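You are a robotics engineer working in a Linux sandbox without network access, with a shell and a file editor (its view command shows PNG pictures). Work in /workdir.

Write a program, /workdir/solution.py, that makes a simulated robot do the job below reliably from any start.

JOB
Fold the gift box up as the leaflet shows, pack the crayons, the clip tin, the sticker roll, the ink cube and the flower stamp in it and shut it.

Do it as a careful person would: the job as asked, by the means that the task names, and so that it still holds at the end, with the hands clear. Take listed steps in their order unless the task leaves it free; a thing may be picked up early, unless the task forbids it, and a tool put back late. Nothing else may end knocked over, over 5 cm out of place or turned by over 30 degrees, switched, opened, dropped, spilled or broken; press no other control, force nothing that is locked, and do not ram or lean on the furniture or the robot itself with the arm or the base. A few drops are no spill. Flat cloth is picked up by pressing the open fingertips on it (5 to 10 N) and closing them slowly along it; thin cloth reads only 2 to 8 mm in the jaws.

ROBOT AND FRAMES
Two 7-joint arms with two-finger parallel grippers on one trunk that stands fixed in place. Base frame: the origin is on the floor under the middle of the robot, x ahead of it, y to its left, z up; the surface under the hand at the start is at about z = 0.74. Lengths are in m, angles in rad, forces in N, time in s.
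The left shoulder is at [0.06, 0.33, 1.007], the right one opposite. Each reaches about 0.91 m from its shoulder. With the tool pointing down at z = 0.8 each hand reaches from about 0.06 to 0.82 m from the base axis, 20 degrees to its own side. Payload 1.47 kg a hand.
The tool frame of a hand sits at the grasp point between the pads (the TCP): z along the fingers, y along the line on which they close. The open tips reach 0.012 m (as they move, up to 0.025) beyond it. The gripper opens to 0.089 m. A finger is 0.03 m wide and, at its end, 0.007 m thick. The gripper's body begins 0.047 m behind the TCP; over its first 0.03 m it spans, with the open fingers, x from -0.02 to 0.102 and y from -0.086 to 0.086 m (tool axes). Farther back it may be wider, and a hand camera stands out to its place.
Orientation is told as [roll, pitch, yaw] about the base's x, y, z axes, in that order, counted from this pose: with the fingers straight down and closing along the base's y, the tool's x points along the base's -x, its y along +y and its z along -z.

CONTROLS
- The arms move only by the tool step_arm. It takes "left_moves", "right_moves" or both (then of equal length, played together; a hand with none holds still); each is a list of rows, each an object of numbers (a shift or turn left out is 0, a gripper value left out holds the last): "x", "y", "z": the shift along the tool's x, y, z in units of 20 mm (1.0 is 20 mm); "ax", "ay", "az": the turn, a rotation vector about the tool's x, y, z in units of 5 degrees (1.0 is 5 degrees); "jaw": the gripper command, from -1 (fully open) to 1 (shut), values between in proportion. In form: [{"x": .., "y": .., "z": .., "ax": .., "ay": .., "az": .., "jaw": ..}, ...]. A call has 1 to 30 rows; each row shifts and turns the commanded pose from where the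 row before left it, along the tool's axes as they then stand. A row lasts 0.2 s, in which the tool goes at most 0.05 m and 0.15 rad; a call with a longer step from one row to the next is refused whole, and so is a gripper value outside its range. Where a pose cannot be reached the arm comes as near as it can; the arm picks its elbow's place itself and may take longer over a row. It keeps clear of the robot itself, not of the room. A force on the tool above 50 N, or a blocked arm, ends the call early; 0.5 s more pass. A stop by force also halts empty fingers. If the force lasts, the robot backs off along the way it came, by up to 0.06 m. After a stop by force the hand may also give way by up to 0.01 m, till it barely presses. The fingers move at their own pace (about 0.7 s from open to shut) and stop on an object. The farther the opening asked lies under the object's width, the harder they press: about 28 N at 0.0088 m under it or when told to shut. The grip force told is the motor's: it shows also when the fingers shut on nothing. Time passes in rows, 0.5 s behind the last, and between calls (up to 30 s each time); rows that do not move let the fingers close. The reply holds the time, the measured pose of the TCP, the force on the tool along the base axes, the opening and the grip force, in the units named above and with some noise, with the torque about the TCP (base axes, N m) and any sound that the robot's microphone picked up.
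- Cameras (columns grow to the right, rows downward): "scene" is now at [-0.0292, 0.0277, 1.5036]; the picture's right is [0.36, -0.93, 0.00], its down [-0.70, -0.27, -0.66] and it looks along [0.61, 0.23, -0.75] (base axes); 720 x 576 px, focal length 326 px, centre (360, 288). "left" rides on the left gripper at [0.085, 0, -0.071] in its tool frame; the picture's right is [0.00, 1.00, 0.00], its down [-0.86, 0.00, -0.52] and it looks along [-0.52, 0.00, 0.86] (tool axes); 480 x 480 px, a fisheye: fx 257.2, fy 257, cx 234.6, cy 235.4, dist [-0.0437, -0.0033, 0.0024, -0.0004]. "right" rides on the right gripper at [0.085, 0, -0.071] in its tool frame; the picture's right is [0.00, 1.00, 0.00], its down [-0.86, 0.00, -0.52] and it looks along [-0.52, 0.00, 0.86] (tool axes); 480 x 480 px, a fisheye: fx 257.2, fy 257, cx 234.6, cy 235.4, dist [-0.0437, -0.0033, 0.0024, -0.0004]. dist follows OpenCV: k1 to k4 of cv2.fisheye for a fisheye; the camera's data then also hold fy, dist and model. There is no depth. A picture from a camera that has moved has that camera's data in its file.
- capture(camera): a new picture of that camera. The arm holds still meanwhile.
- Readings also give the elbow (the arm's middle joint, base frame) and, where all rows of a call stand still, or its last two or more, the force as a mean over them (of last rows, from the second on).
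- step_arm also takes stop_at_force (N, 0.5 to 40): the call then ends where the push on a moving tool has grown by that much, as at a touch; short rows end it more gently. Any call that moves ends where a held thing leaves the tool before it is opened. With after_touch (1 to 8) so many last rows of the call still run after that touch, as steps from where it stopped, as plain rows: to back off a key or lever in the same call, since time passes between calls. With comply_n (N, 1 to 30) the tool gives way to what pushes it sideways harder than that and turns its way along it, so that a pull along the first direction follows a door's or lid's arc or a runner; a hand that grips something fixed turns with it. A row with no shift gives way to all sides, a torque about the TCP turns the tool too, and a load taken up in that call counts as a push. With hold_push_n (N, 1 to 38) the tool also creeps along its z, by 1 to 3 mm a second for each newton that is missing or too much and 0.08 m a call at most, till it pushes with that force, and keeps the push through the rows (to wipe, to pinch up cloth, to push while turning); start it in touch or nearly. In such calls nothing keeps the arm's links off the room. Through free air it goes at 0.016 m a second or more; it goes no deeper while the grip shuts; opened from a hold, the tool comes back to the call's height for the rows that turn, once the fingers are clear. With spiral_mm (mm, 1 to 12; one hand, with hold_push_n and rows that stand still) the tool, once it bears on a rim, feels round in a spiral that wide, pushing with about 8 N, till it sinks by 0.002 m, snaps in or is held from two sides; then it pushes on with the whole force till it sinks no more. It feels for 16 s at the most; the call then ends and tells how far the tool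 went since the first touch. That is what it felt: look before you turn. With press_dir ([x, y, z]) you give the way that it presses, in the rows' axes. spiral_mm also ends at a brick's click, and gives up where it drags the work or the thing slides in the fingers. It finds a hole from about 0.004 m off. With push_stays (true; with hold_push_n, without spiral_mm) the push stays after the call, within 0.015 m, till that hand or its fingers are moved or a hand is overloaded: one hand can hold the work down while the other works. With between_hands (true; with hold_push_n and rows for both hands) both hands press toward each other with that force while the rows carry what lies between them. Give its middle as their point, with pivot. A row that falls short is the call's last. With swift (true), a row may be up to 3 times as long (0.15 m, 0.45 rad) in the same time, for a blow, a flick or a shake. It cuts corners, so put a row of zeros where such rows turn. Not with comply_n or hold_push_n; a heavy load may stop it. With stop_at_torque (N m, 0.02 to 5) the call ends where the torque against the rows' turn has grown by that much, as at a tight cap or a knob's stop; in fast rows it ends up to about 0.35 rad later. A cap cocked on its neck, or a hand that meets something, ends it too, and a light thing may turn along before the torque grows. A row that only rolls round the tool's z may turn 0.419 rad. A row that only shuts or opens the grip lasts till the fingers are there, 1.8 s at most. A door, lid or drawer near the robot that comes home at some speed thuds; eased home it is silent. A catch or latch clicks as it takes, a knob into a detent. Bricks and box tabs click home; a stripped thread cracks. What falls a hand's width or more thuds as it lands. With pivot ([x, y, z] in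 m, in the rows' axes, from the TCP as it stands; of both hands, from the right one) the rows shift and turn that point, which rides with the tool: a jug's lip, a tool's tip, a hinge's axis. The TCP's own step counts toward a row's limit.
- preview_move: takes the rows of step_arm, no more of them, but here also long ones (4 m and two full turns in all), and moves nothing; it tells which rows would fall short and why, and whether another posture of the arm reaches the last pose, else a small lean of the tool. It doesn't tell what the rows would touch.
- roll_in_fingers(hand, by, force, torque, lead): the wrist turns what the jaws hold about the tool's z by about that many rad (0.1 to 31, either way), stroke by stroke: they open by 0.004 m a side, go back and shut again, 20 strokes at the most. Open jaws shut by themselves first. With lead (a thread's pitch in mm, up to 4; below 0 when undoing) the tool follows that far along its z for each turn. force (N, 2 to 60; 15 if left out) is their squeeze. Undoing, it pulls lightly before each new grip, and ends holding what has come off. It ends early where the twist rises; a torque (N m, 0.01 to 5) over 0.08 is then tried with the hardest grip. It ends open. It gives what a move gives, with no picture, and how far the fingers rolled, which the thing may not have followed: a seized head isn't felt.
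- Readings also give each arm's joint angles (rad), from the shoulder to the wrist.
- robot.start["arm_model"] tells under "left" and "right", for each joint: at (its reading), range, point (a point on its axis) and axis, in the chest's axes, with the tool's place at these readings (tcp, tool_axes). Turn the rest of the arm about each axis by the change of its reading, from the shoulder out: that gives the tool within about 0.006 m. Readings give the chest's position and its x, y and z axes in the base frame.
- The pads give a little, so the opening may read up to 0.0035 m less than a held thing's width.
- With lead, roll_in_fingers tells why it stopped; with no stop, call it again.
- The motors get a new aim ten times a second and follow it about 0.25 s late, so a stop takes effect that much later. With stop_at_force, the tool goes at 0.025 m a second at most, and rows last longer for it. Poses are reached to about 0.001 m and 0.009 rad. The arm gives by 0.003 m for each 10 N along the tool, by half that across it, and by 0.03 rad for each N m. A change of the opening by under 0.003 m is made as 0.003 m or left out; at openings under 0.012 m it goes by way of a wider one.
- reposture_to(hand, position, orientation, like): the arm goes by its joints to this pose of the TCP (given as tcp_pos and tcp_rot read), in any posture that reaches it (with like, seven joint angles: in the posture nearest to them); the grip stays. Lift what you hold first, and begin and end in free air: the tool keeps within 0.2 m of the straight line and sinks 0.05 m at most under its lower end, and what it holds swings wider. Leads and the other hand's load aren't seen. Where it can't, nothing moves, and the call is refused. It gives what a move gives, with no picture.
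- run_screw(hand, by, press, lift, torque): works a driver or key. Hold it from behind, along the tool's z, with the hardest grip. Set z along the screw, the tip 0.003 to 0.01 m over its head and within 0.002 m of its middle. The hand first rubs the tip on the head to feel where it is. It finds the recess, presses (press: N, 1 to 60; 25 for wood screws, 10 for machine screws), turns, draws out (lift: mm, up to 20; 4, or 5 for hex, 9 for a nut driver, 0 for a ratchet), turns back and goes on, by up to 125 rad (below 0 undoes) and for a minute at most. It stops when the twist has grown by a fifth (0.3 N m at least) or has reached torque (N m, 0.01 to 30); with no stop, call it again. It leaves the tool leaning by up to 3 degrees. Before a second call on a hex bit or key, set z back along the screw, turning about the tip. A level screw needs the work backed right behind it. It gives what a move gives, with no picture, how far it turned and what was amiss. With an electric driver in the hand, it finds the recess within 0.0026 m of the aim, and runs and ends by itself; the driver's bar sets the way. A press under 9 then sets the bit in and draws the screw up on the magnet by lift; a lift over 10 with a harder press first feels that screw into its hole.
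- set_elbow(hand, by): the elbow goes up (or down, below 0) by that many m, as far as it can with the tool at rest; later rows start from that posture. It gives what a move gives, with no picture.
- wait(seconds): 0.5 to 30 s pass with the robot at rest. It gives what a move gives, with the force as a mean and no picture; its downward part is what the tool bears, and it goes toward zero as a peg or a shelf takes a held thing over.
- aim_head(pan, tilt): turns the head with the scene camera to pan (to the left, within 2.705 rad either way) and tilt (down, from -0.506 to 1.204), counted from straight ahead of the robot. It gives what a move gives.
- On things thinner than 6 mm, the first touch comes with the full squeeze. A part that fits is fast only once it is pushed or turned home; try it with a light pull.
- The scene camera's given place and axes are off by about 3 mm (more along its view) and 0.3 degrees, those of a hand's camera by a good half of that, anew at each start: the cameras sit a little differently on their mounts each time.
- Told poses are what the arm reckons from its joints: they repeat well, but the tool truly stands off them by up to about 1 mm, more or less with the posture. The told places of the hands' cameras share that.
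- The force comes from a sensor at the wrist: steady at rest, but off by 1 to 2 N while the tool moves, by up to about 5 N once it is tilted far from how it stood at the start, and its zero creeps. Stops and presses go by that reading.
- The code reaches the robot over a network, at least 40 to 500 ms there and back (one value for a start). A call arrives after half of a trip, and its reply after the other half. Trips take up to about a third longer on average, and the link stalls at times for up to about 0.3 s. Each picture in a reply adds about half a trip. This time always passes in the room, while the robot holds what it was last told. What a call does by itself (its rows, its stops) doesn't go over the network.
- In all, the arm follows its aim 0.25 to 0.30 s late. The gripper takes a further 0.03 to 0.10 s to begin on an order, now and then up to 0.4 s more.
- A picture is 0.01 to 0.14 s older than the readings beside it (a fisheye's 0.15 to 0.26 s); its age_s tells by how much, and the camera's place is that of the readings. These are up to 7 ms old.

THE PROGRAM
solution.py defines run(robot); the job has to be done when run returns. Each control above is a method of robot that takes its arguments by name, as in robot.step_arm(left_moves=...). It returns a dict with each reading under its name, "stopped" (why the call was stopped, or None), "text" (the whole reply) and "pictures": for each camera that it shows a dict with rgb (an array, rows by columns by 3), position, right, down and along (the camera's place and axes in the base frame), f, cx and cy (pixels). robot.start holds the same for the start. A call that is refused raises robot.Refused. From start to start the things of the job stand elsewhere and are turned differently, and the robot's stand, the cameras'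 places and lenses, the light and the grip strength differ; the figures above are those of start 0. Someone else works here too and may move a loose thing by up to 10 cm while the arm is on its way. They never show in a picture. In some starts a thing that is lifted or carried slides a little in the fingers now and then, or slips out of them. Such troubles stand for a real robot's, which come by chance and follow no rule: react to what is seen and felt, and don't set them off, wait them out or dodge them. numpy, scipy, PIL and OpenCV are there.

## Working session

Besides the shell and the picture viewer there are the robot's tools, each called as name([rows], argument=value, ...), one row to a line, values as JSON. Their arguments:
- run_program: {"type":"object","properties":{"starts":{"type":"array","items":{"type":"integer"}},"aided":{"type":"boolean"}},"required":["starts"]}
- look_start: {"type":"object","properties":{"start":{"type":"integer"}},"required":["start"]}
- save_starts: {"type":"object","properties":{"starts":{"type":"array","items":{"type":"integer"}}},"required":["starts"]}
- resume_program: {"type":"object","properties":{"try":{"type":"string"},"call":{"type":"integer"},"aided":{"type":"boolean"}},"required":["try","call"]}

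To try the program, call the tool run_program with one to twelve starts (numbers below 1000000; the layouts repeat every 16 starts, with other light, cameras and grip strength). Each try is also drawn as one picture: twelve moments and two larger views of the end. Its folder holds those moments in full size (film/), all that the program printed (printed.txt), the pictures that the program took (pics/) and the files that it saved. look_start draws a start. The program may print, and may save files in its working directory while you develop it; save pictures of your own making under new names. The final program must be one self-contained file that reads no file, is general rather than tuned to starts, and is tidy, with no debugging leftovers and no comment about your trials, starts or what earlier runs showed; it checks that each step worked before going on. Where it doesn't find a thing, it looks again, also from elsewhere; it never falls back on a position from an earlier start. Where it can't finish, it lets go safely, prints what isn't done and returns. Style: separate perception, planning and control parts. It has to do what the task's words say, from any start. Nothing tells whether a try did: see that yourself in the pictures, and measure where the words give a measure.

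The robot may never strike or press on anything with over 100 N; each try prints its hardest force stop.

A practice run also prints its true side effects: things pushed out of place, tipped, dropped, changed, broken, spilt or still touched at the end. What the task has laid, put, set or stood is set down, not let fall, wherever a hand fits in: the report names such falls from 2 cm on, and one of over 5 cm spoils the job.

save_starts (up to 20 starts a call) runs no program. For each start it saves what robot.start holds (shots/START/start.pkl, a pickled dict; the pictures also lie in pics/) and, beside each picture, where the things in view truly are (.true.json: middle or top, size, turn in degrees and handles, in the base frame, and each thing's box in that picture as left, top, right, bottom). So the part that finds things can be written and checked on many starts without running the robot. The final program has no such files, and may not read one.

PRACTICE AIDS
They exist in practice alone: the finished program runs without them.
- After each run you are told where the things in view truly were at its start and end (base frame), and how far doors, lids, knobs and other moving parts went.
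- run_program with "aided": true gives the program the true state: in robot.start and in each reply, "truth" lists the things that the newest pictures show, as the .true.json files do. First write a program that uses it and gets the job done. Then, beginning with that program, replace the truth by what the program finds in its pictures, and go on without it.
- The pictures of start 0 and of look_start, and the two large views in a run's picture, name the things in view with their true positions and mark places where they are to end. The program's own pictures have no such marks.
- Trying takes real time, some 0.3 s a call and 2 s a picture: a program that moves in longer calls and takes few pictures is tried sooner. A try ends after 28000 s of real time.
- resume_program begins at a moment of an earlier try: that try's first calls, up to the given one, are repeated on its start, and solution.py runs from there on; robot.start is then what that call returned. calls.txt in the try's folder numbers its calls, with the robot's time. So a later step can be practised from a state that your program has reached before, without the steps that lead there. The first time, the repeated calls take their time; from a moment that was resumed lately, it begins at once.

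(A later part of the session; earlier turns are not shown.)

run_program(starts=[96,97,100,101,102,103,104,106,107,108], aided=true)

```text
start 96: the program ran to its end; ended at 650 s after 298 calls; force stops 0; side effects: none; picture: runs/073_start96/film.png
truly, at the start (base frame, m): gift box middle [0.524, 0.244, 0.741], turned -111.0 degrees; crayons middle [0.397, -0.052, 0.753], turned 99.0 degrees; gift box inside top [0.525, 0.244, 0.743], turned -111.0 degrees; clip tin middle [0.553, -0.061, 0.753], turned 113.0 degrees; sticker roll middle [0.46, 0.009, 0.753], turned 103.0 degrees; ink cube middle [0.532, 0.027, 0.753], turned 97.0 degrees; flower stamp middle [0.48, -0.078, 0.754], turned 111.0 degrees; cream goods tray middle [0.47, -0.035, 0.745], turned 103.0 degrees; gift box wall top middle [0.414, 0.288, 0.741], turned to -0.0 degrees (shut 90.0, open 0.0); gift box inner wall middle [0.391, 0.296, 0.741], turned to 0.0 degrees (shut 90.0, open 0.0); gift box front wall middle [0.437, 0.278, 0.741], turned to -0.0 degrees (shut 90.0, open 0.0); rag middle [0.527, -0.317, 0.75], its own corners [[0.386, -0.217, 0.741], [0.388, -0.39, 0.744], [0.673, -0.439, 0.741], [0.662, -0.225, 0.741]], 58% lying open; gift box right front ear middle [0.394, 0.174, 0.741], turned to -0.0 degrees (shut 90.0, open 0.0); gift box right side middle [0.482, 0.139, 0.741], turned to 0.0 degrees (shut 90.0, open 0.0); gift box left front ear middle [0.476, 0.384, 0.741], turned to -0.0 degrees (shut 90.0, open 0.0); gift box left side middle [0.565, 0.35, 0.741], turned to 0.0 degrees (shut 90.0, open 0.0)
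truly, at the end (base frame, m): gift box middle [0.409, 0.247, 0.741], turned -92.0 degrees; crayons middle [0.434, 0.205, 0.752], turned 87.0 degrees; gift box inside top [0.41, 0.247, 0.743], turned -92.0 degrees; clip tin middle [0.435, 0.273, 0.752], turned 60.0 degrees; sticker roll middle [0.382, 0.298, 0.752], turned 101.0 degrees; ink cube middle [0.38, 0.246, 0.752], turned 88.0 degrees; flower stamp middle [0.377, 0.195, 0.753], turned 88.0 degrees; gift box right lid wing middle [0.41, 0.16, 0.766], turned to 91.2 degrees (shut 90.0, open 0.0); gift box right side middle [0.406, 0.155, 0.763], turned to 89.3 degrees (shut 90.0, open 0.0); gift box right front ear middle [0.338, 0.185, 0.763], turned to 89.5 degrees (shut 90.0, open 0.0); gift box right back ear middle [0.475, 0.177, 0.763], turned to 89.5 degrees (shut 90.0, open 0.0); gift box lid middle [0.416, 0.247, 0.783], turned to 94.2 degrees (shut 90.0, open 0.0); gift box wall top middle [0.34, 0.249, 0.785], turned to 83.8 degrees (shut 90.0, open 0.0); gift box lid flap middle [0.348, 0.249, 0.764], turned to 85.4 degrees (shut 90.0, open 0.0); gift box inner wall middle [0.344, 0.249, 0.764], turned to 95.2 degrees (shut 90.0, open 0.0); gift box front wall middle [0.337, 0.249, 0.763], turned to 89.3 degrees (shut 90.0, open 0.0)
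truly, parts that move: gift box wall top turns from 90 (shut) to 0 (open) degrees: -0 at the start, -0 to 97.9 on the way, 83.8 at the end; gift box inner wall turns from 90 (shut) to 0 (open) degrees: 0 at the start, 0 to 109.8 on the way, 95.2 at the end; gift box front wall turns from 90 (shut) to 0 (open) degrees: -0 at the start, -0 to 90.7 on the way, 89.3 at the end; gift box right front ear turns from 90 (shut) to 0 (open) degrees: -0 at the start, -63.2 to 158.5 on the way, 89.5 at the end; gift box right side turns from 90 (shut) to 0 (open) degrees: 0 at the start, -0.1 to 156.4 on the way, 89.3 at the end; gift box left front ear turns from 90 (shut) to 0 (open) degrees: -0 at the start, -69.9 to 161.7 on the way, 89.5 at the end; gift box left side turns from 90 (shut) to 0 (open) degrees: 0 at the start, 0 to 158.3 on the way, 89.3 at the end; gift box right back ear turns from 90 (shut) to 0 (open) degrees: 0 at the start, -63.1 to 162.2 on the way, 89.5 at the end
The box is folded, packed and shut.

start 97: the program ran to its end; ended at 632 s after 301 calls; force stops 0; side effects: none; picture: runs/073_start97/film.png
truly, at the start (base frame, m): gift box middle [0.454, 0.232, 0.741], turned -113.0 degrees; crayons middle [0.572, -0.065, 0.753], turned -112.0 degrees; gift box inside top [0.455, 0.231, 0.743], turned -113.0 degrees; clip tin middle [0.443, 0.023, 0.753], turned -98.0 degrees; sticker roll middle [0.487, -0.085, 0.753], turned -108.0 degrees; ink cube middle [0.416, -0.062, 0.753], turned -114.0 degrees; flower stamp middle [0.514, 0.001, 0.754], turned -100.0 degrees; cream goods tray middle [0.501, -0.042, 0.745], turned -108.0 degrees; rag middle [0.527, -0.317, 0.75], its own corners [[0.386, -0.217, 0.741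], [0.388, -0.391, 0.744], [0.672, -0.44, 0.741], [0.662, -0.225, 0.741]], 58% lying open; gift box right back ear middle [0.494, 0.092, 0.741], turned to 0.0 degrees (shut 90.0, open 0.0); gift box right lid wing middle [0.582, 0.064, 0.741], turned to 0.0 degrees (shut 90.0, open 0.0); gift box front wall middle [0.368, 0.269, 0.741], turned to -0.0 degrees (shut 90.0, open 0.0); gift box wall top middle [0.345, 0.279, 0.741], turned to -0.0 degrees (shut 90.0, open 0.0); gift box inner wall middle [0.323, 0.289, 0.741], turned to -0.0 degrees (shut 90.0, open 0.0); gift box right side middle [0.409, 0.128, 0.741], turned to 0.0 degrees (shut 90.0, open 0.0); gift box left front ear middle [0.411, 0.374, 0.741], turned to -0.0 degrees (shut 90.0, open 0.0)
truly, at the end (base frame, m): gift box middle [0.396, 0.215, 0.741], turned -92.0 degrees; crayons middle [0.42, 0.173, 0.752], turned -92.0 degrees; gift box inside top [0.398, 0.215, 0.743], turned -92.0 degrees; clip tin middle [0.422, 0.24, 0.752], turned -146.0 degrees; sticker roll middle [0.369, 0.265, 0.752], turned -105.0 degrees; ink cube middle [0.368, 0.209, 0.752], turned -91.0 degrees; flower stamp middle [0.366, 0.162, 0.753], turned 178.0 degrees; gift box right lid wing middle [0.397, 0.129, 0.766], turned to 92.6 degrees (shut 90.0, open 0.0); gift box right side middle [0.393, 0.123, 0.763], turned to 89.4 degrees (shut 90.0, open 0.0); gift box right back ear middle [0.461, 0.145, 0.763], turned to 90.8 degrees (shut 90.0, open 0.0); gift box right front ear middle [0.325, 0.153, 0.763], turned to 89.5 degrees (shut 90.0, open 0.0); gift box lid middle [0.402, 0.215, 0.782], turned to 93.4 degrees (shut 90.0, open 0.0); gift box wall top middle [0.328, 0.217, 0.785], turned to 83.3 degrees (shut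 90.0, open 0.0); gift box lid flap middle [0.335, 0.217, 0.763], turned to 86.5 degrees (shut 90.0, open 0.0); gift box inner wall middle [0.331, 0.217, 0.764], turned to 95.7 degrees (shut 90.0, open 0.0); gift box back wall middle [0.468, 0.212, 0.763], turned to 88.5 degrees (shut 90.0, open 0.0)
truly, parts that move: gift box right back ear turns from 90 (shut) to 0 (open) degrees: 0 at the start, -53.1 to 162.4 on the way, 90.8 at the end; gift box right lid wing turns from 90 (shut) to 0 (open) degrees: 0 at the start, -0.5 to 172 on the way, 92.6 at the end; gift box front wall turns from 90 (shut) to 0 (open) degrees: -0 at the start, -0 to 90.9 on the way, 89.3 at the end; gift box wall top turns from 90 (shut) to 0 (open) degrees: -0 at the start, -0 to 98.3 on the way, 83.3 at the end; gift box inner wall turns from 90 (shut) to 0 (open) degrees: -0 at the start, -0 to 110.4 on the way, 95.7 at the end; gift box right side turns from 90 (shut) to 0 (open) degrees: 0 at the start, -0.1 to 153.4 on the way, 89.4 at the end; gift box left front ear turns from 90 (shut) to 0 (open) degrees: -0 at the start, -71.3 to 162.8 on the way, 89.5 at the end; gift box left side turns from 90 (shut) to 0 (open) degrees: 0 at the start, -0.1 to 158.7 on the way, 89.3 at the end
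The box is folded, packed and shut.

start 100: the program ran to its end; ended at 640 s after 297 calls; force stops 0; side effects: none; picture: runs/073_start100/film.png
truly, at the start (base frame, m): gift box middle [0.542, 0.17, 0.741], turned -86.0 degrees; crayons middle [0.652, -0.142, 0.753], turned -73.0 degrees; gift box inside top [0.543, 0.17, 0.743], turned -86.0 degrees; clip tin middle [0.496, -0.152, 0.753], turned -59.0 degrees; sticker roll middle [0.598, -0.21, 0.753], turned -69.0 degrees; ink cube middle [0.527, -0.236, 0.753], turned -75.0 degrees; flower stamp middle [0.566, -0.126, 0.754], turned -61.0 degrees; gift box front wall middle [0.449, 0.163, 0.741], turned to -0.0 degrees (shut 90.0, open 0.0); gift box wall top middle [0.424, 0.162, 0.741], turned to -0.0 degrees (shut 90.0, open 0.0); gift box inner wall middle [0.399, 0.16, 0.741], turned to 0.0 degrees (shut 90.0, open 0.0); gift box right front ear middle [0.455, 0.051, 0.741], turned to -0.0 degrees (shut 90.0, open 0.0); gift box left front ear middle [0.438, 0.276, 0.741], turned to -0.0 degrees (shut 90.0, open 0.0); gift box right side middle [0.55, 0.057, 0.741], turned to 0.0 degrees (shut 90.0, open 0.0); gift box left side middle [0.533, 0.283, 0.741], turned to 0.0 degrees (shut 90.0, open 0.0); gift box back wall middle [0.635, 0.177, 0.741], turned to -0.0 degrees (shut 90.0, open 0.0); gift box right back ear middle [0.642, 0.064, 0.741], turned to 0.0 degrees (shut 90.0, open 0.0)
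truly, at the end (base frame, m): gift box middle [0.433, 0.13, 0.741], turned -89.0 degrees; crayons middle [0.455, 0.091, 0.752], turned -89.0 degrees; gift box inside top [0.435, 0.13, 0.743], turned -89.0 degrees; clip tin middle [0.453, 0.158, 0.752], turned -98.0 degrees; sticker roll middle [0.405, 0.184, 0.752], turned -62.0 degrees; ink cube middle [0.405, 0.125, 0.752], turned 1.0 degrees; flower stamp middle [0.405, 0.074, 0.753], turned 1.0 degrees; gift box right lid wing middle [0.439, 0.044, 0.766], turned to 90.5 degrees (shut 90.0, open 0.0); gift box right side middle [0.434, 0.039, 0.763], turned to 89.5 degrees (shut 90.0, open 0.0); gift box right back ear middle [0.503, 0.064, 0.763], turned to 89.3 degrees (shut 90.0, open 0.0); gift box right front ear middle [0.366, 0.065, 0.763], turned to 89.5 degrees (shut 90.0, open 0.0); gift box lid middle [0.44, 0.13, 0.782], turned to 94.7 degrees (shut 90.0, open 0.0); gift box wall top middle [0.365, 0.129, 0.785], turned to 83.5 degrees (shut 90.0, open 0.0); gift box inner wall middle [0.368, 0.129, 0.764], turned to 95.5 degrees (shut 90.0, open 0.0); gift box lid flap middle [0.373, 0.129, 0.762], turned to 84.9 degrees (shut 90.0, open 0.0); gift box front wall middle [0.361, 0.129, 0.763], turned to 89.3 degrees (shut 90.0, open 0.0)
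truly, parts that move: gift box front wall turns from 90 (shut) to 0 (open) degrees: -0 at the start, -0 to 90.7 on the way, 89.3 at the end; gift box wall top turns from 90 (shut) to 0 (open) degrees: -0 at the start, -0 to 97.8 on the way, 83.5 at the end; gift box inner wall turns from 90 (shut) to 0 (open) degrees: 0 at the start, 0 to 109.6 on the way, 95.5 at the end; gift box right front ear turns from 90 (shut) to 0 (open) degrees: -0 at the start, -51.6 to 160.4 on the way, 89.5 at the end; gift box left front ear turns from 90 (shut) to 0 (open) degrees: -0 at the start, -71.2 to 159.1 on the way, 89.5 at the end; gift box right side turns from 90 (shut) to 0 (open) degrees: 0 at the start, -0.1 to 153 on the way, 89.5 at the end; gift box left side turns from 90 (shut) to 0 (open) degrees: 0 at the start, -0.1 to 158.6 on the way, 89.4 at the end; gift box back wall turns from 90 (shut) to 0 (open) degrees: -0 at the start, -0.2 to 90.6 on the way, 87.5 at the end
The box is folded, packed and shut.

start 101: the program ran to its end; ended at 629 s after 293 calls; force stops 0; side effects: none; picture: runs/073_start101/film.png
truly, at the start (base frame, m): gift box middle [0.398, 0.176, 0.741], turned -95.0 degrees; crayons middle [0.459, -0.086, 0.753], turned -97.0 degrees; gift box inside top [0.399, 0.175, 0.743], turned -95.0 degrees; clip tin middle [0.312, -0.033, 0.753], turned -83.0 degrees; sticker roll middle [0.382, -0.127, 0.753], turned -93.0 degrees; ink cube middle [0.307, -0.122, 0.753], turned -99.0 degrees; flower stamp middle [0.387, -0.037, 0.754], turned -85.0 degrees; cream goods tray middle [0.385, -0.082, 0.745], turned -93.0 degrees; gift box back wall middle [0.491, 0.168, 0.741], turned to -0.0 degrees (shut 90.0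, open 0.0); rag middle [0.427, -0.367, 0.75], its own corners [[0.286, -0.267, 0.741], [0.288, -0.44, 0.744], [0.573, -0.489, 0.741], [0.562, -0.275, 0.741]], 58% lying open; gift box right side middle [0.388, 0.063, 0.741], turned to 0.0 degrees (shut 90.0, open 0.0); gift box right back ear middle [0.481, 0.055, 0.741], turned to 0.0 degrees (shut 90.0, open 0.0); gift box left side middle [0.407, 0.288, 0.741], turned to 0.0 degrees (shut 90.0, open 0.0); gift box front wall middle [0.305, 0.183, 0.741], turned to -0.0 degrees (shut 90.0, open 0.0); gift box left back ear middle [0.499, 0.28, 0.741], turned to 0.0 degrees (shut 90.0, open 0.0); gift box lid middle [0.578, 0.161, 0.741], turned to 0.0 degrees (shut 90.0, open 0.0)
truly, at the end (base frame, m): gift box middle [0.408, 0.157, 0.741], turned -89.0 degrees; crayons middle [0.434, 0.115, 0.752], turned -89.0 degrees; gift box inside top [0.41, 0.157, 0.743], turned -89.0 degrees; clip tin middle [0.433, 0.182, 0.752], turned -163.0 degrees; sticker roll middle [0.38, 0.205, 0.752], turned -87.0 degrees; ink cube middle [0.38, 0.149, 0.752], turned -89.0 degrees; flower stamp middle [0.381, 0.103, 0.753], turned -90.0 degrees; gift box right lid wing middle [0.414, 0.07, 0.766], turned to 90.6 degrees (shut 90.0, open 0.0); gift box right side middle [0.409, 0.065, 0.763], turned to 89.4 degrees (shut 90.0, open 0.0); gift box right back ear middle [0.477, 0.091, 0.763], turned to 89.3 degrees (shut 90.0, open 0.0); gift box right front ear middle [0.34, 0.092, 0.763], turned to 89.5 degrees (shut 90.0, open 0.0); cream goods tray middle [0.385, -0.082, 0.745], turned -93.0 degrees; gift box lid middle [0.415, 0.157, 0.782], turned to 94.4 degrees (shut 90.0, open 0.0); gift box wall top middle [0.34,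 0.156, 0.785], turned to 83.5 degrees (shut 90.0, open 0.0); gift box lid flap middle [0.348, 0.156, 0.763], turned to 85.2 degrees (shut 90.0, open 0.0); gift box inner wall middle [0.343, 0.156, 0.764], turned to 95.5 degrees (shut 90.0, open 0.0)
truly, parts that move: gift box back wall turns from 90 (shut) to 0 (open) degrees: -0 at the start, -0.4 to 90.6 on the way, 87.4 at the end; gift box right side turns from 90 (shut) to 0 (open) degrees: 0 at the start, -0.1 to 155.1 on the way, 89.4 at the end; gift box right back ear turns from 90 (shut) to 0 (open) degrees: 0 at the start, -58.8 to 165.4 on the way, 89.3 at the end; gift box left side turns from 90 (shut) to 0 (open) degrees: 0 at the start, 0 to 158.7 on the way, 89.3 at the end; gift box front wall turns from 90 (shut) to 0 (open) degrees: -0 at the start, -0 to 90.7 on the way, 89.3 at the end; gift box left back ear turns from 90 (shut) to 0 (open) degrees: 0 at the start, -71.2 to 168.1 on the way, 89.3 at the end; gift box lid turns from 90 (shut) to 0 (open) degrees: 0 at the start, -0.2 to 94.4 on the way, 94.4 at the end; gift box left front ear turns from 90 (shut) to 0 (open) degrees: -0 at the start, -71.2 to 159.3 on the way, 89.5 at the end
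The box is folded, packed and shut.

start 102: the program ran to its end; ended at 633 s after 297 calls; force stops 0; side effects: none; picture: runs/073_start102/film.png
truly, at the start (base frame, m): gift box middle [0.5, 0.194, 0.741], turned -74.0 degrees; crayons middle [0.628, -0.066, 0.753], turned -85.0 degrees; gift box inside top [0.502, 0.194, 0.743], turned -74.0 degrees; clip tin middle [0.473, -0.044, 0.753], turned -71.0 degrees; sticker roll middle [0.56, -0.122, 0.753], turned -81.0 degrees; ink cube middle [0.486, -0.133, 0.753], turned -87.0 degrees; flower stamp middle [0.547, -0.033, 0.754], turned -73.0 degrees; gift box front wall middle [0.411, 0.167, 0.741], turned to -0.0 degrees (shut 90.0, open 0.0); gift box wall top middle [0.387, 0.16, 0.741], turned to -0.0 degrees (shut 90.0, open 0.0); gift box inner wall middle [0.364, 0.153, 0.741], turned to -0.0 degrees (shut 90.0, open 0.0); gift box left front ear middle [0.377, 0.275, 0.741], turned to -0.0 degrees (shut 90.0, open 0.0); gift box left side middle [0.468, 0.302, 0.741], turned to 0.0 degrees (shut 90.0, open 0.0); gift box right front ear middle [0.441, 0.058, 0.741], turned to -0.0 degrees (shut 90.0, open 0.0); gift box right side middle [0.532, 0.085, 0.741], turned to 0.0 degrees (shut 90.0, open 0.0); gift box back wall middle [0.59, 0.22, 0.741], turned to -0.0 degrees (shut 90.0, open 0.0); cream goods tray middle [0.554, -0.078, 0.745], turned -81.0 degrees
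truly, at the end (base frame, m): gift box middle [0.432, 0.219, 0.741], turned -92.0 degrees; crayons middle [0.456, 0.176, 0.752], turned -92.0 degrees; gift box inside top [0.433, 0.219, 0.743], turned -92.0 degrees; clip tin middle [0.456, 0.243, 0.752], turned -114.0 degrees; sticker roll middle [0.404, 0.269, 0.752], turned -85.0 degrees; ink cube middle [0.403, 0.212, 0.752], turned -91.0 degrees; flower stamp middle [0.401, 0.166, 0.753], turned -92.0 degrees; gift box right lid wing middle [0.434, 0.132, 0.766], turned to 89.7 degrees (shut 90.0, open 0.0); gift box right side middle [0.429, 0.127, 0.763], turned to 89.4 degrees (shut 90.0, open 0.0); gift box right back ear middle [0.498, 0.15, 0.763], turned to 89.4 degrees (shut 90.0, open 0.0); gift box right front ear middle [0.361, 0.156, 0.763], turned to 89.5 degrees (shut 90.0, open 0.0); gift box lid middle [0.438, 0.219, 0.782], turned to 94.5 degrees (shut 90.0, open 0.0); gift box wall top middle [0.363, 0.221, 0.785], turned to 85.2 degrees (shut 90.0, open 0.0); gift box inner wall middle [0.367, 0.221, 0.764], turned to 93.8 degrees (shut 90.0, open 0.0); gift box lid flap middle [0.371, 0.221, 0.762], turned to 85.1 degrees (shut 90.0, open 0.0); gift box front wall middle [0.36, 0.221, 0.763], turned to 89.3 degrees (shut 90.0, open 0.0)
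truly, parts that move: gift box front wall turns from 90 (shut) to 0 (open) degrees: -0 at the start, -0 to 90.7 on the way, 89.3 at the end; gift box wall top turns from 90 (shut) to 0 (open) degrees: -0 at the start, -0 to 97.8 on the way, 85.2 at the end; gift box inner wall turns from 90 (shut) to 0 (open) degrees: -0 at the start, -0 to 103.5 on the way, 93.8 at the end; gift box left front ear turns from 90 (shut) to 0 (open) degrees: -0 at the start, -70.8 to 160 on the way, 89.5 at the end; gift box left side turns from 90 (shut) to 0 (open) degrees: 0 at the start, -0.1 to 158.6 on the way, 89.4 at the end; gift box right front ear turns from 90 (shut) to 0 (open) degrees: -0 at the start, -45.7 to 159.2 on the way, 89.5 at the end; gift box right side turns from 90 (shut) to 0 (open) degrees: 0 at the start, -0.1 to 151.4 on the way, 89.4 at the end; gift box back wall turns from 90 (shut) to 0 (open) degrees: -0 at the start, -0.5 to 90.6 on the way, 87.7 at the end
The box is folded, packed and shut.

start 103: the program ran to its end; ended at 769 s after 307 calls; force stops 0; side effects: none; picture: runs/073_start103/film.png
truly, at the start (base frame, m): gift box middle [0.525, 0.02, 0.741], turned -102.0 degrees; crayons middle [0.546, -0.237, 0.753], turned -104.0 degrees; gift box inside top [0.526, 0.02, 0.743], turned -102.0 degrees; clip tin middle [0.406, -0.166, 0.753], turned -90.0 degrees; sticker roll middle [0.464, -0.268, 0.753], turned -100.0 degrees; ink cube middle [0.39, -0.254, 0.753], turned -106.0 degrees; flower stamp middle [0.48, -0.179, 0.754], turned -92.0 degrees; rag middle [0.477, -0.467, 0.75], its own corners [[0.336, -0.367, 0.741], [0.338, -0.54, 0.744], [0.623, -0.589, 0.741], [0.612, -0.375, 0.741]], 58%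 lying open; gift box inner wall middle [0.385, 0.05, 0.741], turned to 0.0 degrees (shut 90.0, open 0.0); gift box wall top middle [0.409, 0.045, 0.741], turned to -0.0 degrees (shut 90.0, open 0.0); gift box front wall middle [0.433, 0.04, 0.741], turned to -0.0 degrees (shut 90.0, open 0.0); gift box left front ear middle [0.454, 0.151, 0.741], turned to -0.0 degrees (shut 90.0, open 0.0); gift box right front ear middle [0.408, -0.071, 0.741], turned to -0.0 degrees (shut 90.0, open 0.0); cream goods tray middle [0.472, -0.223, 0.745], turned -100.0 degrees; gift box left side middle [0.548, 0.131, 0.741], turned to 0.0 degrees (shut 90.0, open 0.0); gift box right side middle [0.501, -0.09, 0.741], turned to 0.0 degrees (shut 90.0, open 0.0)
truly, at the end (base frame, m): gift box middle [0.414, 0.087, 0.741], turned -89.0 degrees; crayons middle [0.441, 0.045, 0.752], turned -89.0 degrees; gift box inside top [0.415, 0.087, 0.743], turned -89.0 degrees; clip tin middle [0.438, 0.112, 0.752], turned -155.0 degrees; sticker roll middle [0.384, 0.134, 0.752], turned -98.0 degrees; ink cube middle [0.386, 0.078, 0.752], turned -88.0 degrees; flower stamp middle [0.386, 0.031, 0.753], turned -179.0 degrees; gift box right lid wing middle [0.42, 0.0, 0.765], turned to 91.9 degrees (shut 90.0, open 0.0); gift box right side middle [0.415, -0.005, 0.763], turned to 89.5 degrees (shut 90.0, open 0.0); gift box right back ear middle [0.483, 0.021, 0.763], turned to 89.7 degrees (shut 90.0, open 0.0); gift box right front ear middle [0.346, 0.021, 0.763], turned to 89.5 degrees (shut 90.0, open 0.0); gift box lid middle [0.42, 0.087, 0.782], turned to 94.7 degrees (shut 90.0, open 0.0); gift box wall top middle [0.345, 0.086, 0.785], turned to 85.4 degrees (shut 90.0, open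 0.0); gift box inner wall middle [0.349, 0.086, 0.764], turned to 93.6 degrees (shut 90.0, open 0.0); gift box lid flap middle [0.353, 0.086, 0.762], turned to 85.0 degrees (shut 90.0, open 0.0); gift box front wall middle [0.342, 0.086, 0.763], turned to 89.3 degrees (shut 90.0, open 0.0)
truly, parts that move: gift box inner wall turns from 90 (shut) to 0 (open) degrees: 0 at the start, 0 to 110.8 on the way, 93.6 at the end; gift box wall top turns from 90 (shut) to 0 (open) degrees: -0 at the start, -0 to 98 on the way, 85.4 at the end; gift box front wall turns from 90 (shut) to 0 (open) degrees: -0 at the start, -0 to 90.7 on the way, 89.3 at the end; gift box left front ear turns from 90 (shut) to 0 (open) degrees: -0 at the start, -70.5 to 155.4 on the way, 89.5 at the end; gift box right front ear turns from 90 (shut) to 0 (open) degrees: -0 at the start, -47.3 to 159.5 on the way, 89.5 at the end; gift box left side turns from 90 (shut) to 0 (open) degrees: 0 at the start, -0.1 to 158.4 on the way, 89.5 at the end; gift box right side turns from 90 (shut) to 0 (open) degrees: 0 at the start, -0.1 to 151.8 on the way, 89.5 at the end; gift box right back ear turns from 90 (shut) to 0 (open) degrees: 0 at the start, -47.3 to 167.5 on the way, 89.7 at the end
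The box is folded, packed and shut.

start 104: the program ran to its end; ended at 1065 s after 535 calls; force stops 0; side effects: none; picture: runs/073_start104/film.png
truly, at the start (base frame, m): gift box middle [0.564, 0.188, 0.741], turned -112.0 degrees; crayons middle [0.63, -0.088, 0.753], turned -94.0 degrees; gift box inside top [0.566, 0.187, 0.743], turned -112.0 degrees; clip tin middle [0.48, -0.044, 0.753], turned -80.0 degrees; sticker roll middle [0.555, -0.133, 0.753], turned -90.0 degrees; ink cube middle [0.48, -0.134, 0.753], turned -96.0 degrees; flower stamp middle [0.555, -0.043, 0.754], turned -82.0 degrees; cream goods tray middle [0.555, -0.088, 0.745], turned -90.0 degrees; rag middle [0.627, -0.367, 0.75], its own corners [[0.486, -0.267, 0.741], [0.488, -0.44, 0.744], [0.773, -0.489, 0.741], [0.762, -0.275, 0.741]], 58% lying open; gift box right front ear middle [0.433, 0.12, 0.741], turned to -0.0 degrees (shut 90.0, open 0.0); gift box wall top middle [0.455, 0.233, 0.741], turned to -0.0 degrees (shut 90.0, open 0.0); gift box front wall middle [0.478, 0.224, 0.741], turned to -0.0 degrees (shut 90.0, open 0.0); gift box inner wall middle [0.433, 0.242, 0.741], turned to 0.0 degrees (shut 90.0, open 0.0); gift box right side middle [0.521, 0.083, 0.741], turned to 0.0 degrees (shut 90.0, open 0.0); gift box left front ear middle [0.519, 0.329, 0.741], turned to -0.0 degrees (shut 90.0, open 0.0); gift box right back ear middle [0.607, 0.048, 0.741], turned to 0.0 degrees (shut 90.0, open 0.0)
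truly, at the end (base frame, m): gift box middle [0.456, 0.184, 0.741], turned -88.0 degrees; crayons middle [0.484, 0.142, 0.752], turned -88.0 degrees; gift box inside top [0.458, 0.184, 0.743], turned -88.0 degrees; clip tin middle [0.479, 0.209, 0.752], turned -120.0 degrees; sticker roll middle [0.426, 0.231, 0.752], turned -81.0 degrees; ink cube middle [0.427, 0.175, 0.752], turned -88.0 degrees; flower stamp middle [0.428, 0.129, 0.753], turned -88.0 degrees; gift box right lid wing middle [0.463, 0.097, 0.766], turned to 91.3 degrees (shut 90.0, open 0.0); gift box right side middle [0.459, 0.092, 0.763], turned to 89.4 degrees (shut 90.0, open 0.0); gift box right front ear middle [0.389, 0.117, 0.763], turned to 89.5 degrees (shut 90.0, open 0.0); gift box right back ear middle [0.526, 0.118, 0.763], turned to 89.6 degrees (shut 90.0, open 0.0); gift box lid middle [0.463, 0.184, 0.782], turned to 94.3 degrees (shut 90.0, open 0.0); gift box wall top middle [0.388, 0.182, 0.785], turned to 83.7 degrees (shut 90.0, open 0.0); gift box inner wall middle [0.391, 0.182, 0.764], turned to 95.3 degrees (shut 90.0, open 0.0); gift box lid flap middle [0.396, 0.182, 0.762], turned to 85.4 degrees (shut 90.0, open 0.0); gift box front wall middle [0.384, 0.182, 0.763], turned to 89.3 degrees (shut 90.0, open 0.0)
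truly, parts that move: gift box right front ear turns from 90 (shut) to 0 (open) degrees: -0 at the start, -49.1 to 159 on the way, 89.5 at the end; gift box wall top turns from 90 (shut) to 0 (open) degrees: -0 at the start, -0 to 98.1 on the way, 83.7 at the end; gift box front wall turns from 90 (shut) to 0 (open) degrees: -0 at the start, -0 to 90.8 on the way, 89.3 at the end; gift box inner wall turns from 90 (shut) to 0 (open) degrees: 0 at the start, 0 to 111 on the way, 95.3 at the end; gift box right side turns from 90 (shut) to 0 (open) degrees: 0 at the start, -0.1 to 152.4 on the way, 89.4 at the end; gift box left front ear turns from 90 (shut) to 0 (open) degrees: -0 at the start, -71.6 to 157.8 on the way, 89.5 at the end; gift box right back ear turns from 90 (shut) to 0 (open) degrees: 0 at the start, -49 to 166.8 on the way, 89.6 at the end; gift box left side turns from 90 (shut) to 0 (open) degrees: 0 at the start, -0.1 to 158.8 on the way, 89.3 at the end
Trouble while trying to pack the crayons: the fingers do not get round the crayons.
Trouble while trying to pack the crayons: the fingers do not get round the crayons.
Trouble while trying to pack the crayons: the fingers do not get round the crayons.
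Trouble while trying to pack the crayons: the fingers do not get round the crayons.
The box is folded, packed and shut.

start 106: the program ran to its end; ended at 609 s after 293 calls; force stops 0; side effects: none; picture: runs/073_start106/film.png
truly, at the start (base frame, m): gift box middle [0.533, 0.209, 0.741], turned -107.0 degrees; crayons middle [0.575, -0.187, 0.753], turned 170.0 degrees; gift box inside top [0.535, 0.208, 0.743], turned -107.0 degrees; clip tin middle [0.635, -0.043, 0.753], turned -176.0 degrees; sticker roll middle [0.538, -0.108, 0.753], turned 174.0 degrees; ink cube middle [0.545, -0.033, 0.753], turned 168.0 degrees; flower stamp middle [0.627, -0.117, 0.754], turned -178.0 degrees; rag middle [0.577, -0.367, 0.75], its own corners [[0.436, -0.267, 0.741], [0.438, -0.44, 0.744], [0.723, -0.489, 0.741], [0.712, -0.275, 0.741]], 58% lying open; cream goods tray middle [0.582, -0.113, 0.745], turned 174.0 degrees; gift box wall top middle [0.421, 0.244, 0.741], turned to -0.0 degrees (shut 90.0, open 0.0); gift box inner wall middle [0.397, 0.252, 0.741], turned to 0.0 degrees (shut 90.0, open 0.0); gift box front wall middle [0.444, 0.237, 0.741], turned to -0.0 degrees (shut 90.0, open 0.0); gift box right front ear middle [0.409, 0.13, 0.741], turned to -0.0 degrees (shut 90.0, open 0.0); gift box left front ear middle [0.476, 0.345, 0.741], turned to -0.0 degrees (shut 90.0, open 0.0); gift box right side middle [0.5, 0.101, 0.741], turned to 0.0 degrees (shut 90.0, open 0.0); gift box left side middle [0.567, 0.317, 0.741], turned to 0.0 degrees (shut 90.0, open 0.0)
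truly, at the end (base frame, m): gift box middle [0.431, 0.188, 0.741], turned -89.0 degrees; crayons middle [0.456, 0.144, 0.752], turned 91.0 degrees; gift box inside top [0.433, 0.188, 0.743], turned -89.0 degrees; clip tin middle [0.455, 0.213, 0.752], turned 173.0 degrees; sticker roll middle [0.403, 0.236, 0.752], turned 170.0 degrees; ink cube middle [0.404, 0.184, 0.752], turned -179.0 degrees; flower stamp middle [0.403, 0.133, 0.753], turned -179.0 degrees; gift box right lid wing middle [0.437, 0.101, 0.766], turned to 90.7 degrees (shut 90.0, open 0.0); gift box right side middle [0.432, 0.096, 0.763], turned to 89.5 degrees (shut 90.0, open 0.0); gift box right back ear middle [0.5, 0.122, 0.763], turned to 89.6 degrees (shut 90.0, open 0.0); gift box right front ear middle [0.364, 0.123, 0.763], turned to 89.5 degrees (shut 90.0, open 0.0); gift box lid middle [0.438, 0.188, 0.782], turned to 95.0 degrees (shut 90.0, open 0.0); gift box wall top middle [0.363, 0.187, 0.785], turned to 84.4 degrees (shut 90.0, open 0.0); gift box inner wall middle [0.366, 0.187, 0.764], turned to 94.6 degrees (shut 90.0, open 0.0); gift box lid flap middle [0.371, 0.187, 0.762], turned to 84.5 degrees (shut 90.0, open 0.0); gift box front wall middle [0.359, 0.187, 0.763], turned to 89.3 degrees (shut 90.0, open 0.0)
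truly, parts that move: gift box wall top turns from 90 (shut) to 0 (open) degrees: -0 at the start, -0 to 98 on the way, 84.4 at the end; gift box inner wall turns from 90 (shut) to 0 (open) degrees: 0 at the start, 0 to 110.3 on the way, 94.6 at the end; gift box front wall turns from 90 (shut) to 0 (open) degrees: -0 at the start, -0 to 90.7 on the way, 89.3 at the end; gift box right front ear turns from 90 (shut) to 0 (open) degrees: -0 at the start, -46 to 158.6 on the way, 89.5 at the end; gift box left front ear turns from 90 (shut) to 0 (open) degrees: -0 at the start, -72.3 to 156.7 on the way, 89.5 at the end; gift box right side turns from 90 (shut) to 0 (open) degrees: 0 at the start, -0.1 to 151.4 on the way, 89.5 at the end; gift box left side turns from 90 (shut) to 0 (open) degrees: 0 at the start, -0.1 to 159 on the way, 89.5 at the end; gift box right back ear turns from 90 (shut) to 0 (open) degrees: 0 at the start, -46 to 165.5 on the way, 89.6 at the end
The box is folded, packed and shut.

start 107: the program ran to its end; ended at 699 s after 294 calls; force stops 0; side effects: none; picture: runs/073_start107/film.png
truly, at the start (base frame, m): gift box middle [0.408, 0.306, 0.741], turned -57.0 degrees; crayons middle [0.443, -0.041, 0.753], turned 98.0 degrees; gift box inside top [0.41, 0.307, 0.743], turned -57.0 degrees; clip tin middle [0.6, -0.054, 0.753], turned 112.0 degrees; sticker roll middle [0.507, 0.018, 0.753], turned 102.0 degrees; ink cube middle [0.581, 0.034, 0.753], turned 96.0 degrees; flower stamp middle [0.526, -0.07, 0.754], turned 110.0 degrees; gift box back wall middle [0.487, 0.357, 0.741], turned to -0.0 degrees (shut 90.0, open 0.0); gift box right side middle [0.47, 0.211, 0.741], turned to 0.0 degrees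 (shut 90.0, open 0.0); cream goods tray middle [0.517, -0.026, 0.745], turned 102.0 degrees; gift box right back ear middle [0.548, 0.262, 0.741], turned to 0.0 degrees (shut 90.0, open 0.0); gift box front wall middle [0.33, 0.255, 0.741], turned to -0.0 degrees (shut 90.0, open 0.0); gift box left side middle [0.347, 0.401, 0.741], turned to 0.0 degrees (shut 90.0, open 0.0); gift box left back ear middle [0.425, 0.451, 0.741], turned to 0.0 degrees (shut 90.0, open 0.0); gift box wall top middle [0.309, 0.241, 0.741], turned to -0.0 degrees (shut 90.0, open 0.0); gift box lid middle [0.56, 0.405, 0.741], turned to 0.0 degrees (shut 90.0, open 0.0)
truly, at the end (base frame, m): gift box middle [0.392, 0.265, 0.741], turned -92.0 degrees; crayons middle [0.416, 0.222, 0.752], turned 88.0 degrees; gift box inside top [0.394, 0.265, 0.743], turned -92.0 degrees; clip tin middle [0.416, 0.287, 0.752], turned 31.0 degrees; sticker roll middle [0.365, 0.314, 0.752], turned 106.0 degrees; ink cube middle [0.364, 0.263, 0.752], turned 88.0 degrees; flower stamp middle [0.36, 0.212, 0.753], turned 88.0 degrees; gift box right lid wing middle [0.394, 0.178, 0.766], turned to 91.2 degrees (shut 90.0, open 0.0); gift box right side middle [0.389, 0.173, 0.763], turned to 89.5 degrees (shut 90.0, open 0.0); gift box right back ear middle [0.458, 0.196, 0.763], turned to 89.4 degrees (shut 90.0, open 0.0); gift box right front ear middle [0.322, 0.203, 0.763], turned to 89.5 degrees (shut 90.0, open 0.0); gift box lid middle [0.399, 0.265, 0.782], turned to 94.7 degrees (shut 90.0, open 0.0); gift box wall top middle [0.324, 0.267, 0.785], turned to 83.6 degrees (shut 90.0, open 0.0); gift box inner wall middle [0.328, 0.267, 0.764], turned to 95.4 degrees (shut 90.0, open 0.0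); gift box lid flap middle [0.332, 0.267, 0.762], turned to 84.9 degrees (shut 90.0, open 0.0); gift box back wall middle [0.465, 0.263, 0.763], turned to 87.6 degrees (shut 90.0, open 0.0)
truly, parts that move: gift box back wall turns from 90 (shut) to 0 (open) degrees: -0 at the start, -0.2 to 90.6 on the way, 87.6 at the end; gift box right side turns from 90 (shut) to 0 (open) degrees: 0 at the start, -0.1 to 153.7 on the way, 89.5 at the end; gift box right back ear turns from 90 (shut) to 0 (open) degrees: 0 at the start, -53.6 to 164.1 on the way, 89.4 at the end; gift box front wall turns from 90 (shut) to 0 (open) degrees: -0 at the start, -0 to 90.7 on the way, 89.3 at the end; gift box left side turns from 90 (shut) to 0 (open) degrees: 0 at the start, 0 to 159.2 on the way, 89.5 at the end; gift box left back ear turns from 90 (shut) to 0 (open) degrees: 0 at the start, -72.8 to 170.8 on the way, 89.4 at the end; gift box wall top turns from 90 (shut) to 0 (open) degrees: -0 at the start, -0 to 97.9 on the way, 83.6 at the end; gift box lid turns from 90 (shut) to 0 (open) degrees: 0 at the start, -0.3 to 94.7 on the way, 94.7 at the end
The box is folded, packed and shut.

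start 108: the program ran to its end; ended at 686 s after 298 calls; force stops 0; side effects: none; picture: runs/073_start108/film.png
truly, at the start (base frame, m): gift box middle [0.497, 0.25, 0.741], turned -95.0 degrees; crayons middle [0.386, -0.006, 0.753], turned 67.0 degrees; gift box inside top [0.498, 0.25, 0.743], turned -95.0 degrees; clip tin middle [0.513, -0.098, 0.753], turned 81.0 degrees; sticker roll middle [0.471, 0.012, 0.753], turned 71.0 degrees; ink cube middle [0.542, -0.013, 0.753], turned 65.0 degrees; flower stamp middle [0.442, -0.074, 0.754], turned 79.0 degrees; gift box left side middle [0.507, 0.362, 0.741], turned to 0.0 degrees (shut 90.0, open 0.0); gift box left front ear middle [0.412, 0.371, 0.741], turned to -0.0 degrees (shut 90.0, open 0.0); gift box front wall middle [0.404, 0.258, 0.741], turned to -0.0 degrees (shut 90.0, open 0.0); gift box wall top middle [0.379, 0.26, 0.741], turned to -0.0 degrees (shut 90.0, open 0.0); gift box inner wall middle [0.355, 0.263, 0.741], turned to 0.0 degrees (shut 90.0, open 0.0); gift box left back ear middle [0.599, 0.354, 0.741], turned to 0.0 degrees (shut 90.0, open 0.0); gift box back wall middle [0.59, 0.241, 0.741], turned to -0.0 degrees (shut 90.0, open 0.0); gift box right side middle [0.487, 0.137, 0.741], turned to 0.0 degrees (shut 90.0, open 0.0); gift box right front ear middle [0.392, 0.146, 0.741], turned to -0.0 degrees (shut 90.0, open 0.0)
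truly, at the end (base frame, m): gift box middle [0.408, 0.25, 0.741], turned -92.0 degrees; crayons middle [0.431, 0.206, 0.752], turned 88.0 degrees; gift box inside top [0.409, 0.25, 0.743], turned -92.0 degrees; clip tin middle [0.433, 0.274, 0.752], turned 76.0 degrees; sticker roll middle [0.381, 0.299, 0.752], turned 72.0 degrees; ink cube middle [0.378, 0.247, 0.752], turned 89.0 degrees; flower stamp middle [0.377, 0.196, 0.753], turned 89.0 degrees; gift box right lid wing middle [0.409, 0.163, 0.765], turned to 91.1 degrees (shut 90.0, open 0.0); gift box right side middle [0.404, 0.159, 0.763], turned to 89.5 degrees (shut 90.0, open 0.0); gift box right back ear middle [0.474, 0.181, 0.763], turned to 89.4 degrees (shut 90.0, open 0.0); gift box right front ear middle [0.337, 0.188, 0.763], turned to 89.5 degrees (shut 90.0, open 0.0); gift box lid middle [0.414, 0.25, 0.782], turned to 94.3 degrees (shut 90.0, open 0.0); gift box wall top middle [0.339, 0.253, 0.785], turned to 86.3 degrees (shut 90.0, open 0.0); cream goods tray middle [0.456, -0.031, 0.745], turned 71.0 degrees; gift box inner wall middle [0.343, 0.252, 0.764], turned to 92.7 degrees (shut 90.0, open 0.0); gift box lid flap middle [0.347, 0.252, 0.762], turned to 85.4 degrees (shut 90.0, open 0.0)
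truly, parts that move: gift box left side turns from 90 (shut) to 0 (open) degrees: 0 at the start, -0.1 to 159.6 on the way, 89.6 at the end; gift box left front ear turns from 90 (shut) to 0 (open) degrees: -0 at the start, -74.2 to 157.6 on the way, 89.5 at the end; gift box front wall turns from 90 (shut) to 0 (open) degrees: -0 at the start, -0 to 91 on the way, 89.3 at the end; gift box wall top turns from 90 (shut) to 0 (open) degrees: -0 at the start, -0 to 97.6 on the way, 86.3 at the end; gift box inner wall turns from 90 (shut) to 0 (open) degrees: 0 at the start, 0 to 110 on the way, 92.7 at the end; gift box left back ear turns from 90 (shut) to 0 (open) degrees: 0 at the start, -74.2 to 168.5 on the way, 91.7 at the end; gift box back wall turns from 90 (shut) to 0 (open) degrees: -0 at the start, -0.3 to 90.6 on the way, 88.1 at the end; gift box right side turns from 90 (shut) to 0 (open) degrees: 0 at the start, -0.1 to 151.7 on the way, 89.5 at the end
The box is folded, packed and shut.
```

```bash
cd /workdir; sed -n '/STEP 7/,$p' runs/073_start104/log.txt | cut -c1-170 | head -50; for r in runs/073*; do echo $r $(grep OVER $r/log.txt | awk '{printf "%s ",$2}' | cut -c1-200); done
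```

```text
== STEP 7 pack the crayons from call 166 t=406
#167 look_round<locate |r 100.3,-269.7,149.0 F 0.2,-0.1,-0.8 o87.6 |  -0,0 y-0 t0
#169 look_round<locate |r 100.0,-269.8,149.4 F 0.1,-0.2,-0.5 o87.6 |  -0,0 y-0 t0
  TRI [[0.5], [0.4]] crayons [ 170.6 -270.7   12.5] mis 0.46 err [-0.7 -0.1 -0.5] yaw 1 tilt 0/0 0.0s
#171 reposture<set_right_elbow |  -0,0 y-0 t0
  PLAN [ 170.6 -270.7    9.5] [  0.   -0.  -93.3] 56 [ 25.  -43.    8.9] [  0.  -0. -90.] 44 0.0s
  MOVED crayons [630. -88.  13. -94.   0.] [ 600. -140.   13.  -93.    0.]
#172 reach_for<pack |r 170.9,-270.2,74.3 F -0.1,0.4,-0.4 o56.4 |  -0,-0 y-0 t0
  OVER 33.8
#174 look_round<locate |r 100.2,-271.7,150.0 F -0.0,-0.5,-0.6 o88.8 |  -0,0 y-0 t0
#176 look_round<locate |r 99.8,-270.6,149.9 F 0.1,0.1,-0.3 o88.8 |  -0,0 y-0 t0
  TRI [[0.6], [0.4]] crayons [ 140.5 -322.3   12.5] mis 0.48 err [-0.7  0.4 -0.5] yaw 0 tilt 0/0 0.0s
#178 reposture<set_right_elbow |  -0,0 y-0 t0
  PLAN [ 140.5 -322.3    9.5] [  0.   -0.  -93.1] 48 [ 25.  -43.    8.9] [  0.  -0. -90.] 44 0.0s
#179 reach_for<pack |r 140.5,-322.6,74.4 F -0.5,0.2,-0.2 o47.5 |  -0,0 y-0 t0
  OVER 0.9
#181 reach_for<pack |r 140.4,-321.8,37.1 F 0.1,0.5,0.0 o47.5 |  -0,0 y-0 t0
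#182 reach_for<pack |r 141.0,-322.2,23.3 F -0.3,0.2,0.6 o48.0 |  -0,0 y-0 t0
    !! stopped in row 1 (right hand): the force on the tool changed by as much as was asked; the commanded pose now lies on the row's line, as far along as the tool got
  OVER 0.3
#184 reach_for<pack |r 140.2,-322.4,88.9 F -0.4,0.3,-0.1 o48.0 |  -0,0 y-0 t0
#185 look_round<locate |r 99.3,-322.7,150.1 F 0.1,-0.1,-0.4 o88.8 |  -0,0 y-0 t0
#187 look_round<locate |r 99.2,-322.2,149.9 F 0.0,0.1,-0.3 o88.8 |  -0,0 y-0 t0
  TRI [[0.5], [0.4]] crayons [ 140.8 -323.6   12.5] mis 0.50 err [-0.4 -1.  -0.5] yaw 0 tilt 0/0 0.0s
#189 reposture<set_right_elbow |  -0,0 y-0 t0
  PLAN [ 140.2 -335.5    9.5] [  0.   -0.  -92.8] 56 [ 25.  -55.    8.9] [  0.  -0. -90.] 44 0.0s
#190 reach_for<pack |r 140.0,-335.2,74.1 F -0.3,0.2,-0.1 o55.9 |  -0,0 y-0 t0
  OVER 0.5
#192 reach_for<pack |r 140.2,-335.9,37.1 F -0.4,0.4,-0.1 o55.9 |  -0,0 y-0 t0
#193 reach_for<pack |r 140.4,-335.5,23.1 F -0.3,0.0,0.8 o56.4 |  -0,0 y-0 t0
    !! stopped in row 1 (right hand): the force on the tool changed by as much as was asked; the commanded pose now lies on the row's line, as far along as the tool got
  OVER -0.1
#195 reach_for<pack |r 139.6,-335.2,88.0 F -0.2,0.5,-0.6 o55.9 |  -0,0 y-0 t0
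#196 look_round<locate |r 99.8,-323.4,149.0 F -0.0,-0.2,-0.3 o88.8 |  -0,0 y-0 t0
#198 look_round<locate |r 100.0,-322.9,148.9 F -0.1,0.2,-0.5 o88.8 |  -0,0 y-0 t0
  TRI [[0.5], [0.4]] crayons [ 140.9 -323.5   12.5] mis 0.51 err [-0.3 -0.9 -0.5] yaw 0 tilt 0/0 0.0s
#200 reposture<set_right_elbow |  -0,0 y-0 t0
  PLAN [ 140.3 -335.5    9.5] [  0.   -0.  -92.7] 56 [ 25.  -55.    8.9] [  0.  -0. -90.] 44 0.0s
#201 reach_for<pack |r 140.2,-335.2,74.1 F -0.6,0.6,0.1 o55.6 |  -0,0 y-0 t0
  OVER 0.6
#203 reach_for<pack |r 140.4,-334.8,36.8 F -0.3,0.0,-0.1 o55.6 |  -0,0 y-0 t0
#204 reach_for<pack |r 140.8,-335.6,23.1 F -0.1,0.1,0.1 o55.6 |  -0,0 y-0 t0
    !! stopped in row 1 (right hand): the force on the tool changed by as much as was asked; the commanded pose now lies on the row's line, as far along as the tool got
  OVER 0.2
#206 reach_for<pack |r 139.5,-334.9,87.5 F -0.3,0.2,-0.2 o55.6 |  -0,0 y-0 t0
== TROUBLE pack the crayons Failed('the fingers do not get round the crayons')
#207 let_go<withdraw |l -16.8,239.4,249.2 F -0.0,-0.4,0.0 o36.7 |  -0,0 y-0 t0
#208 let_go<withdraw |r 139.6,-334.5,147.9 F -0.1,0.1,-0.3 o67.6 |  -0,0 y-0 t0
#209 withdraw<<module> |r -1.0,-148.9,199.7 F 0.6,-0.8,-0.8 o88.8 |  -0,-0 y0 t0
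#210 reposture<withdraw |  -0,-0 y0 t0
runs/073_start100 2.1 1.9 -0.7 -0.9 -0.7 0.3 -0.8 -0.3 -0.0 0.5
runs/073_start101 -0.2 0.0 -0.3 -0.3 -0.6 -0.2 -0.1 -0.6 -0.7 0.0
runs/073_start102 0.1 0.0 -0.2 -0.1 -0.3 -0.2 -0.3 -0.4 -0.5 0.2
runs/073_start103 0.2 44.9 0.2 0.1 0.2 -0.2 0.2 0.7 0.3 0.7 0.3 1.4
runs/073_start104 33.8 0.9 0.3 0.5 -0.1 0.6 0.2 0.5 0.6 0.6 0.8 0.1 0.4 0.4 0.2 0.5 0.3 0.8 0.1 0.7 0.4 0.5 0.2 0.4 0.1 0.6 0.5 1.1 0.2 0.5 0.4 0.5 0.4 0.4 0.2 0.3 0.2 -0.8 -0.9 -0.2 0.3 -0.4 -0.1 -0.5 -0.2
runs/073_start106 0.0 0.4 0.0 -0.4 -0.3 -0.4 -0.0 0.1 -0.2 0.8
runs/073_start107 -0.2 -0.1 0.1 -0.0 -0.0 -0.1 -0.0 0.5 0.1 0.9
runs/073_start108 0.2 0.3 -0.1 0.1 0.2 -0.2 -0.1 0.3 -0.5 0.1
runs/073_start96 -0.2 0.0 0.5 1.1 0.5 1.1 1.8 1.7 1.0 2.2
runs/073_start97 0.3 0.4 -0.4 -0.2 0.2 0.3 0.1 0.4 0.7 1.9
```

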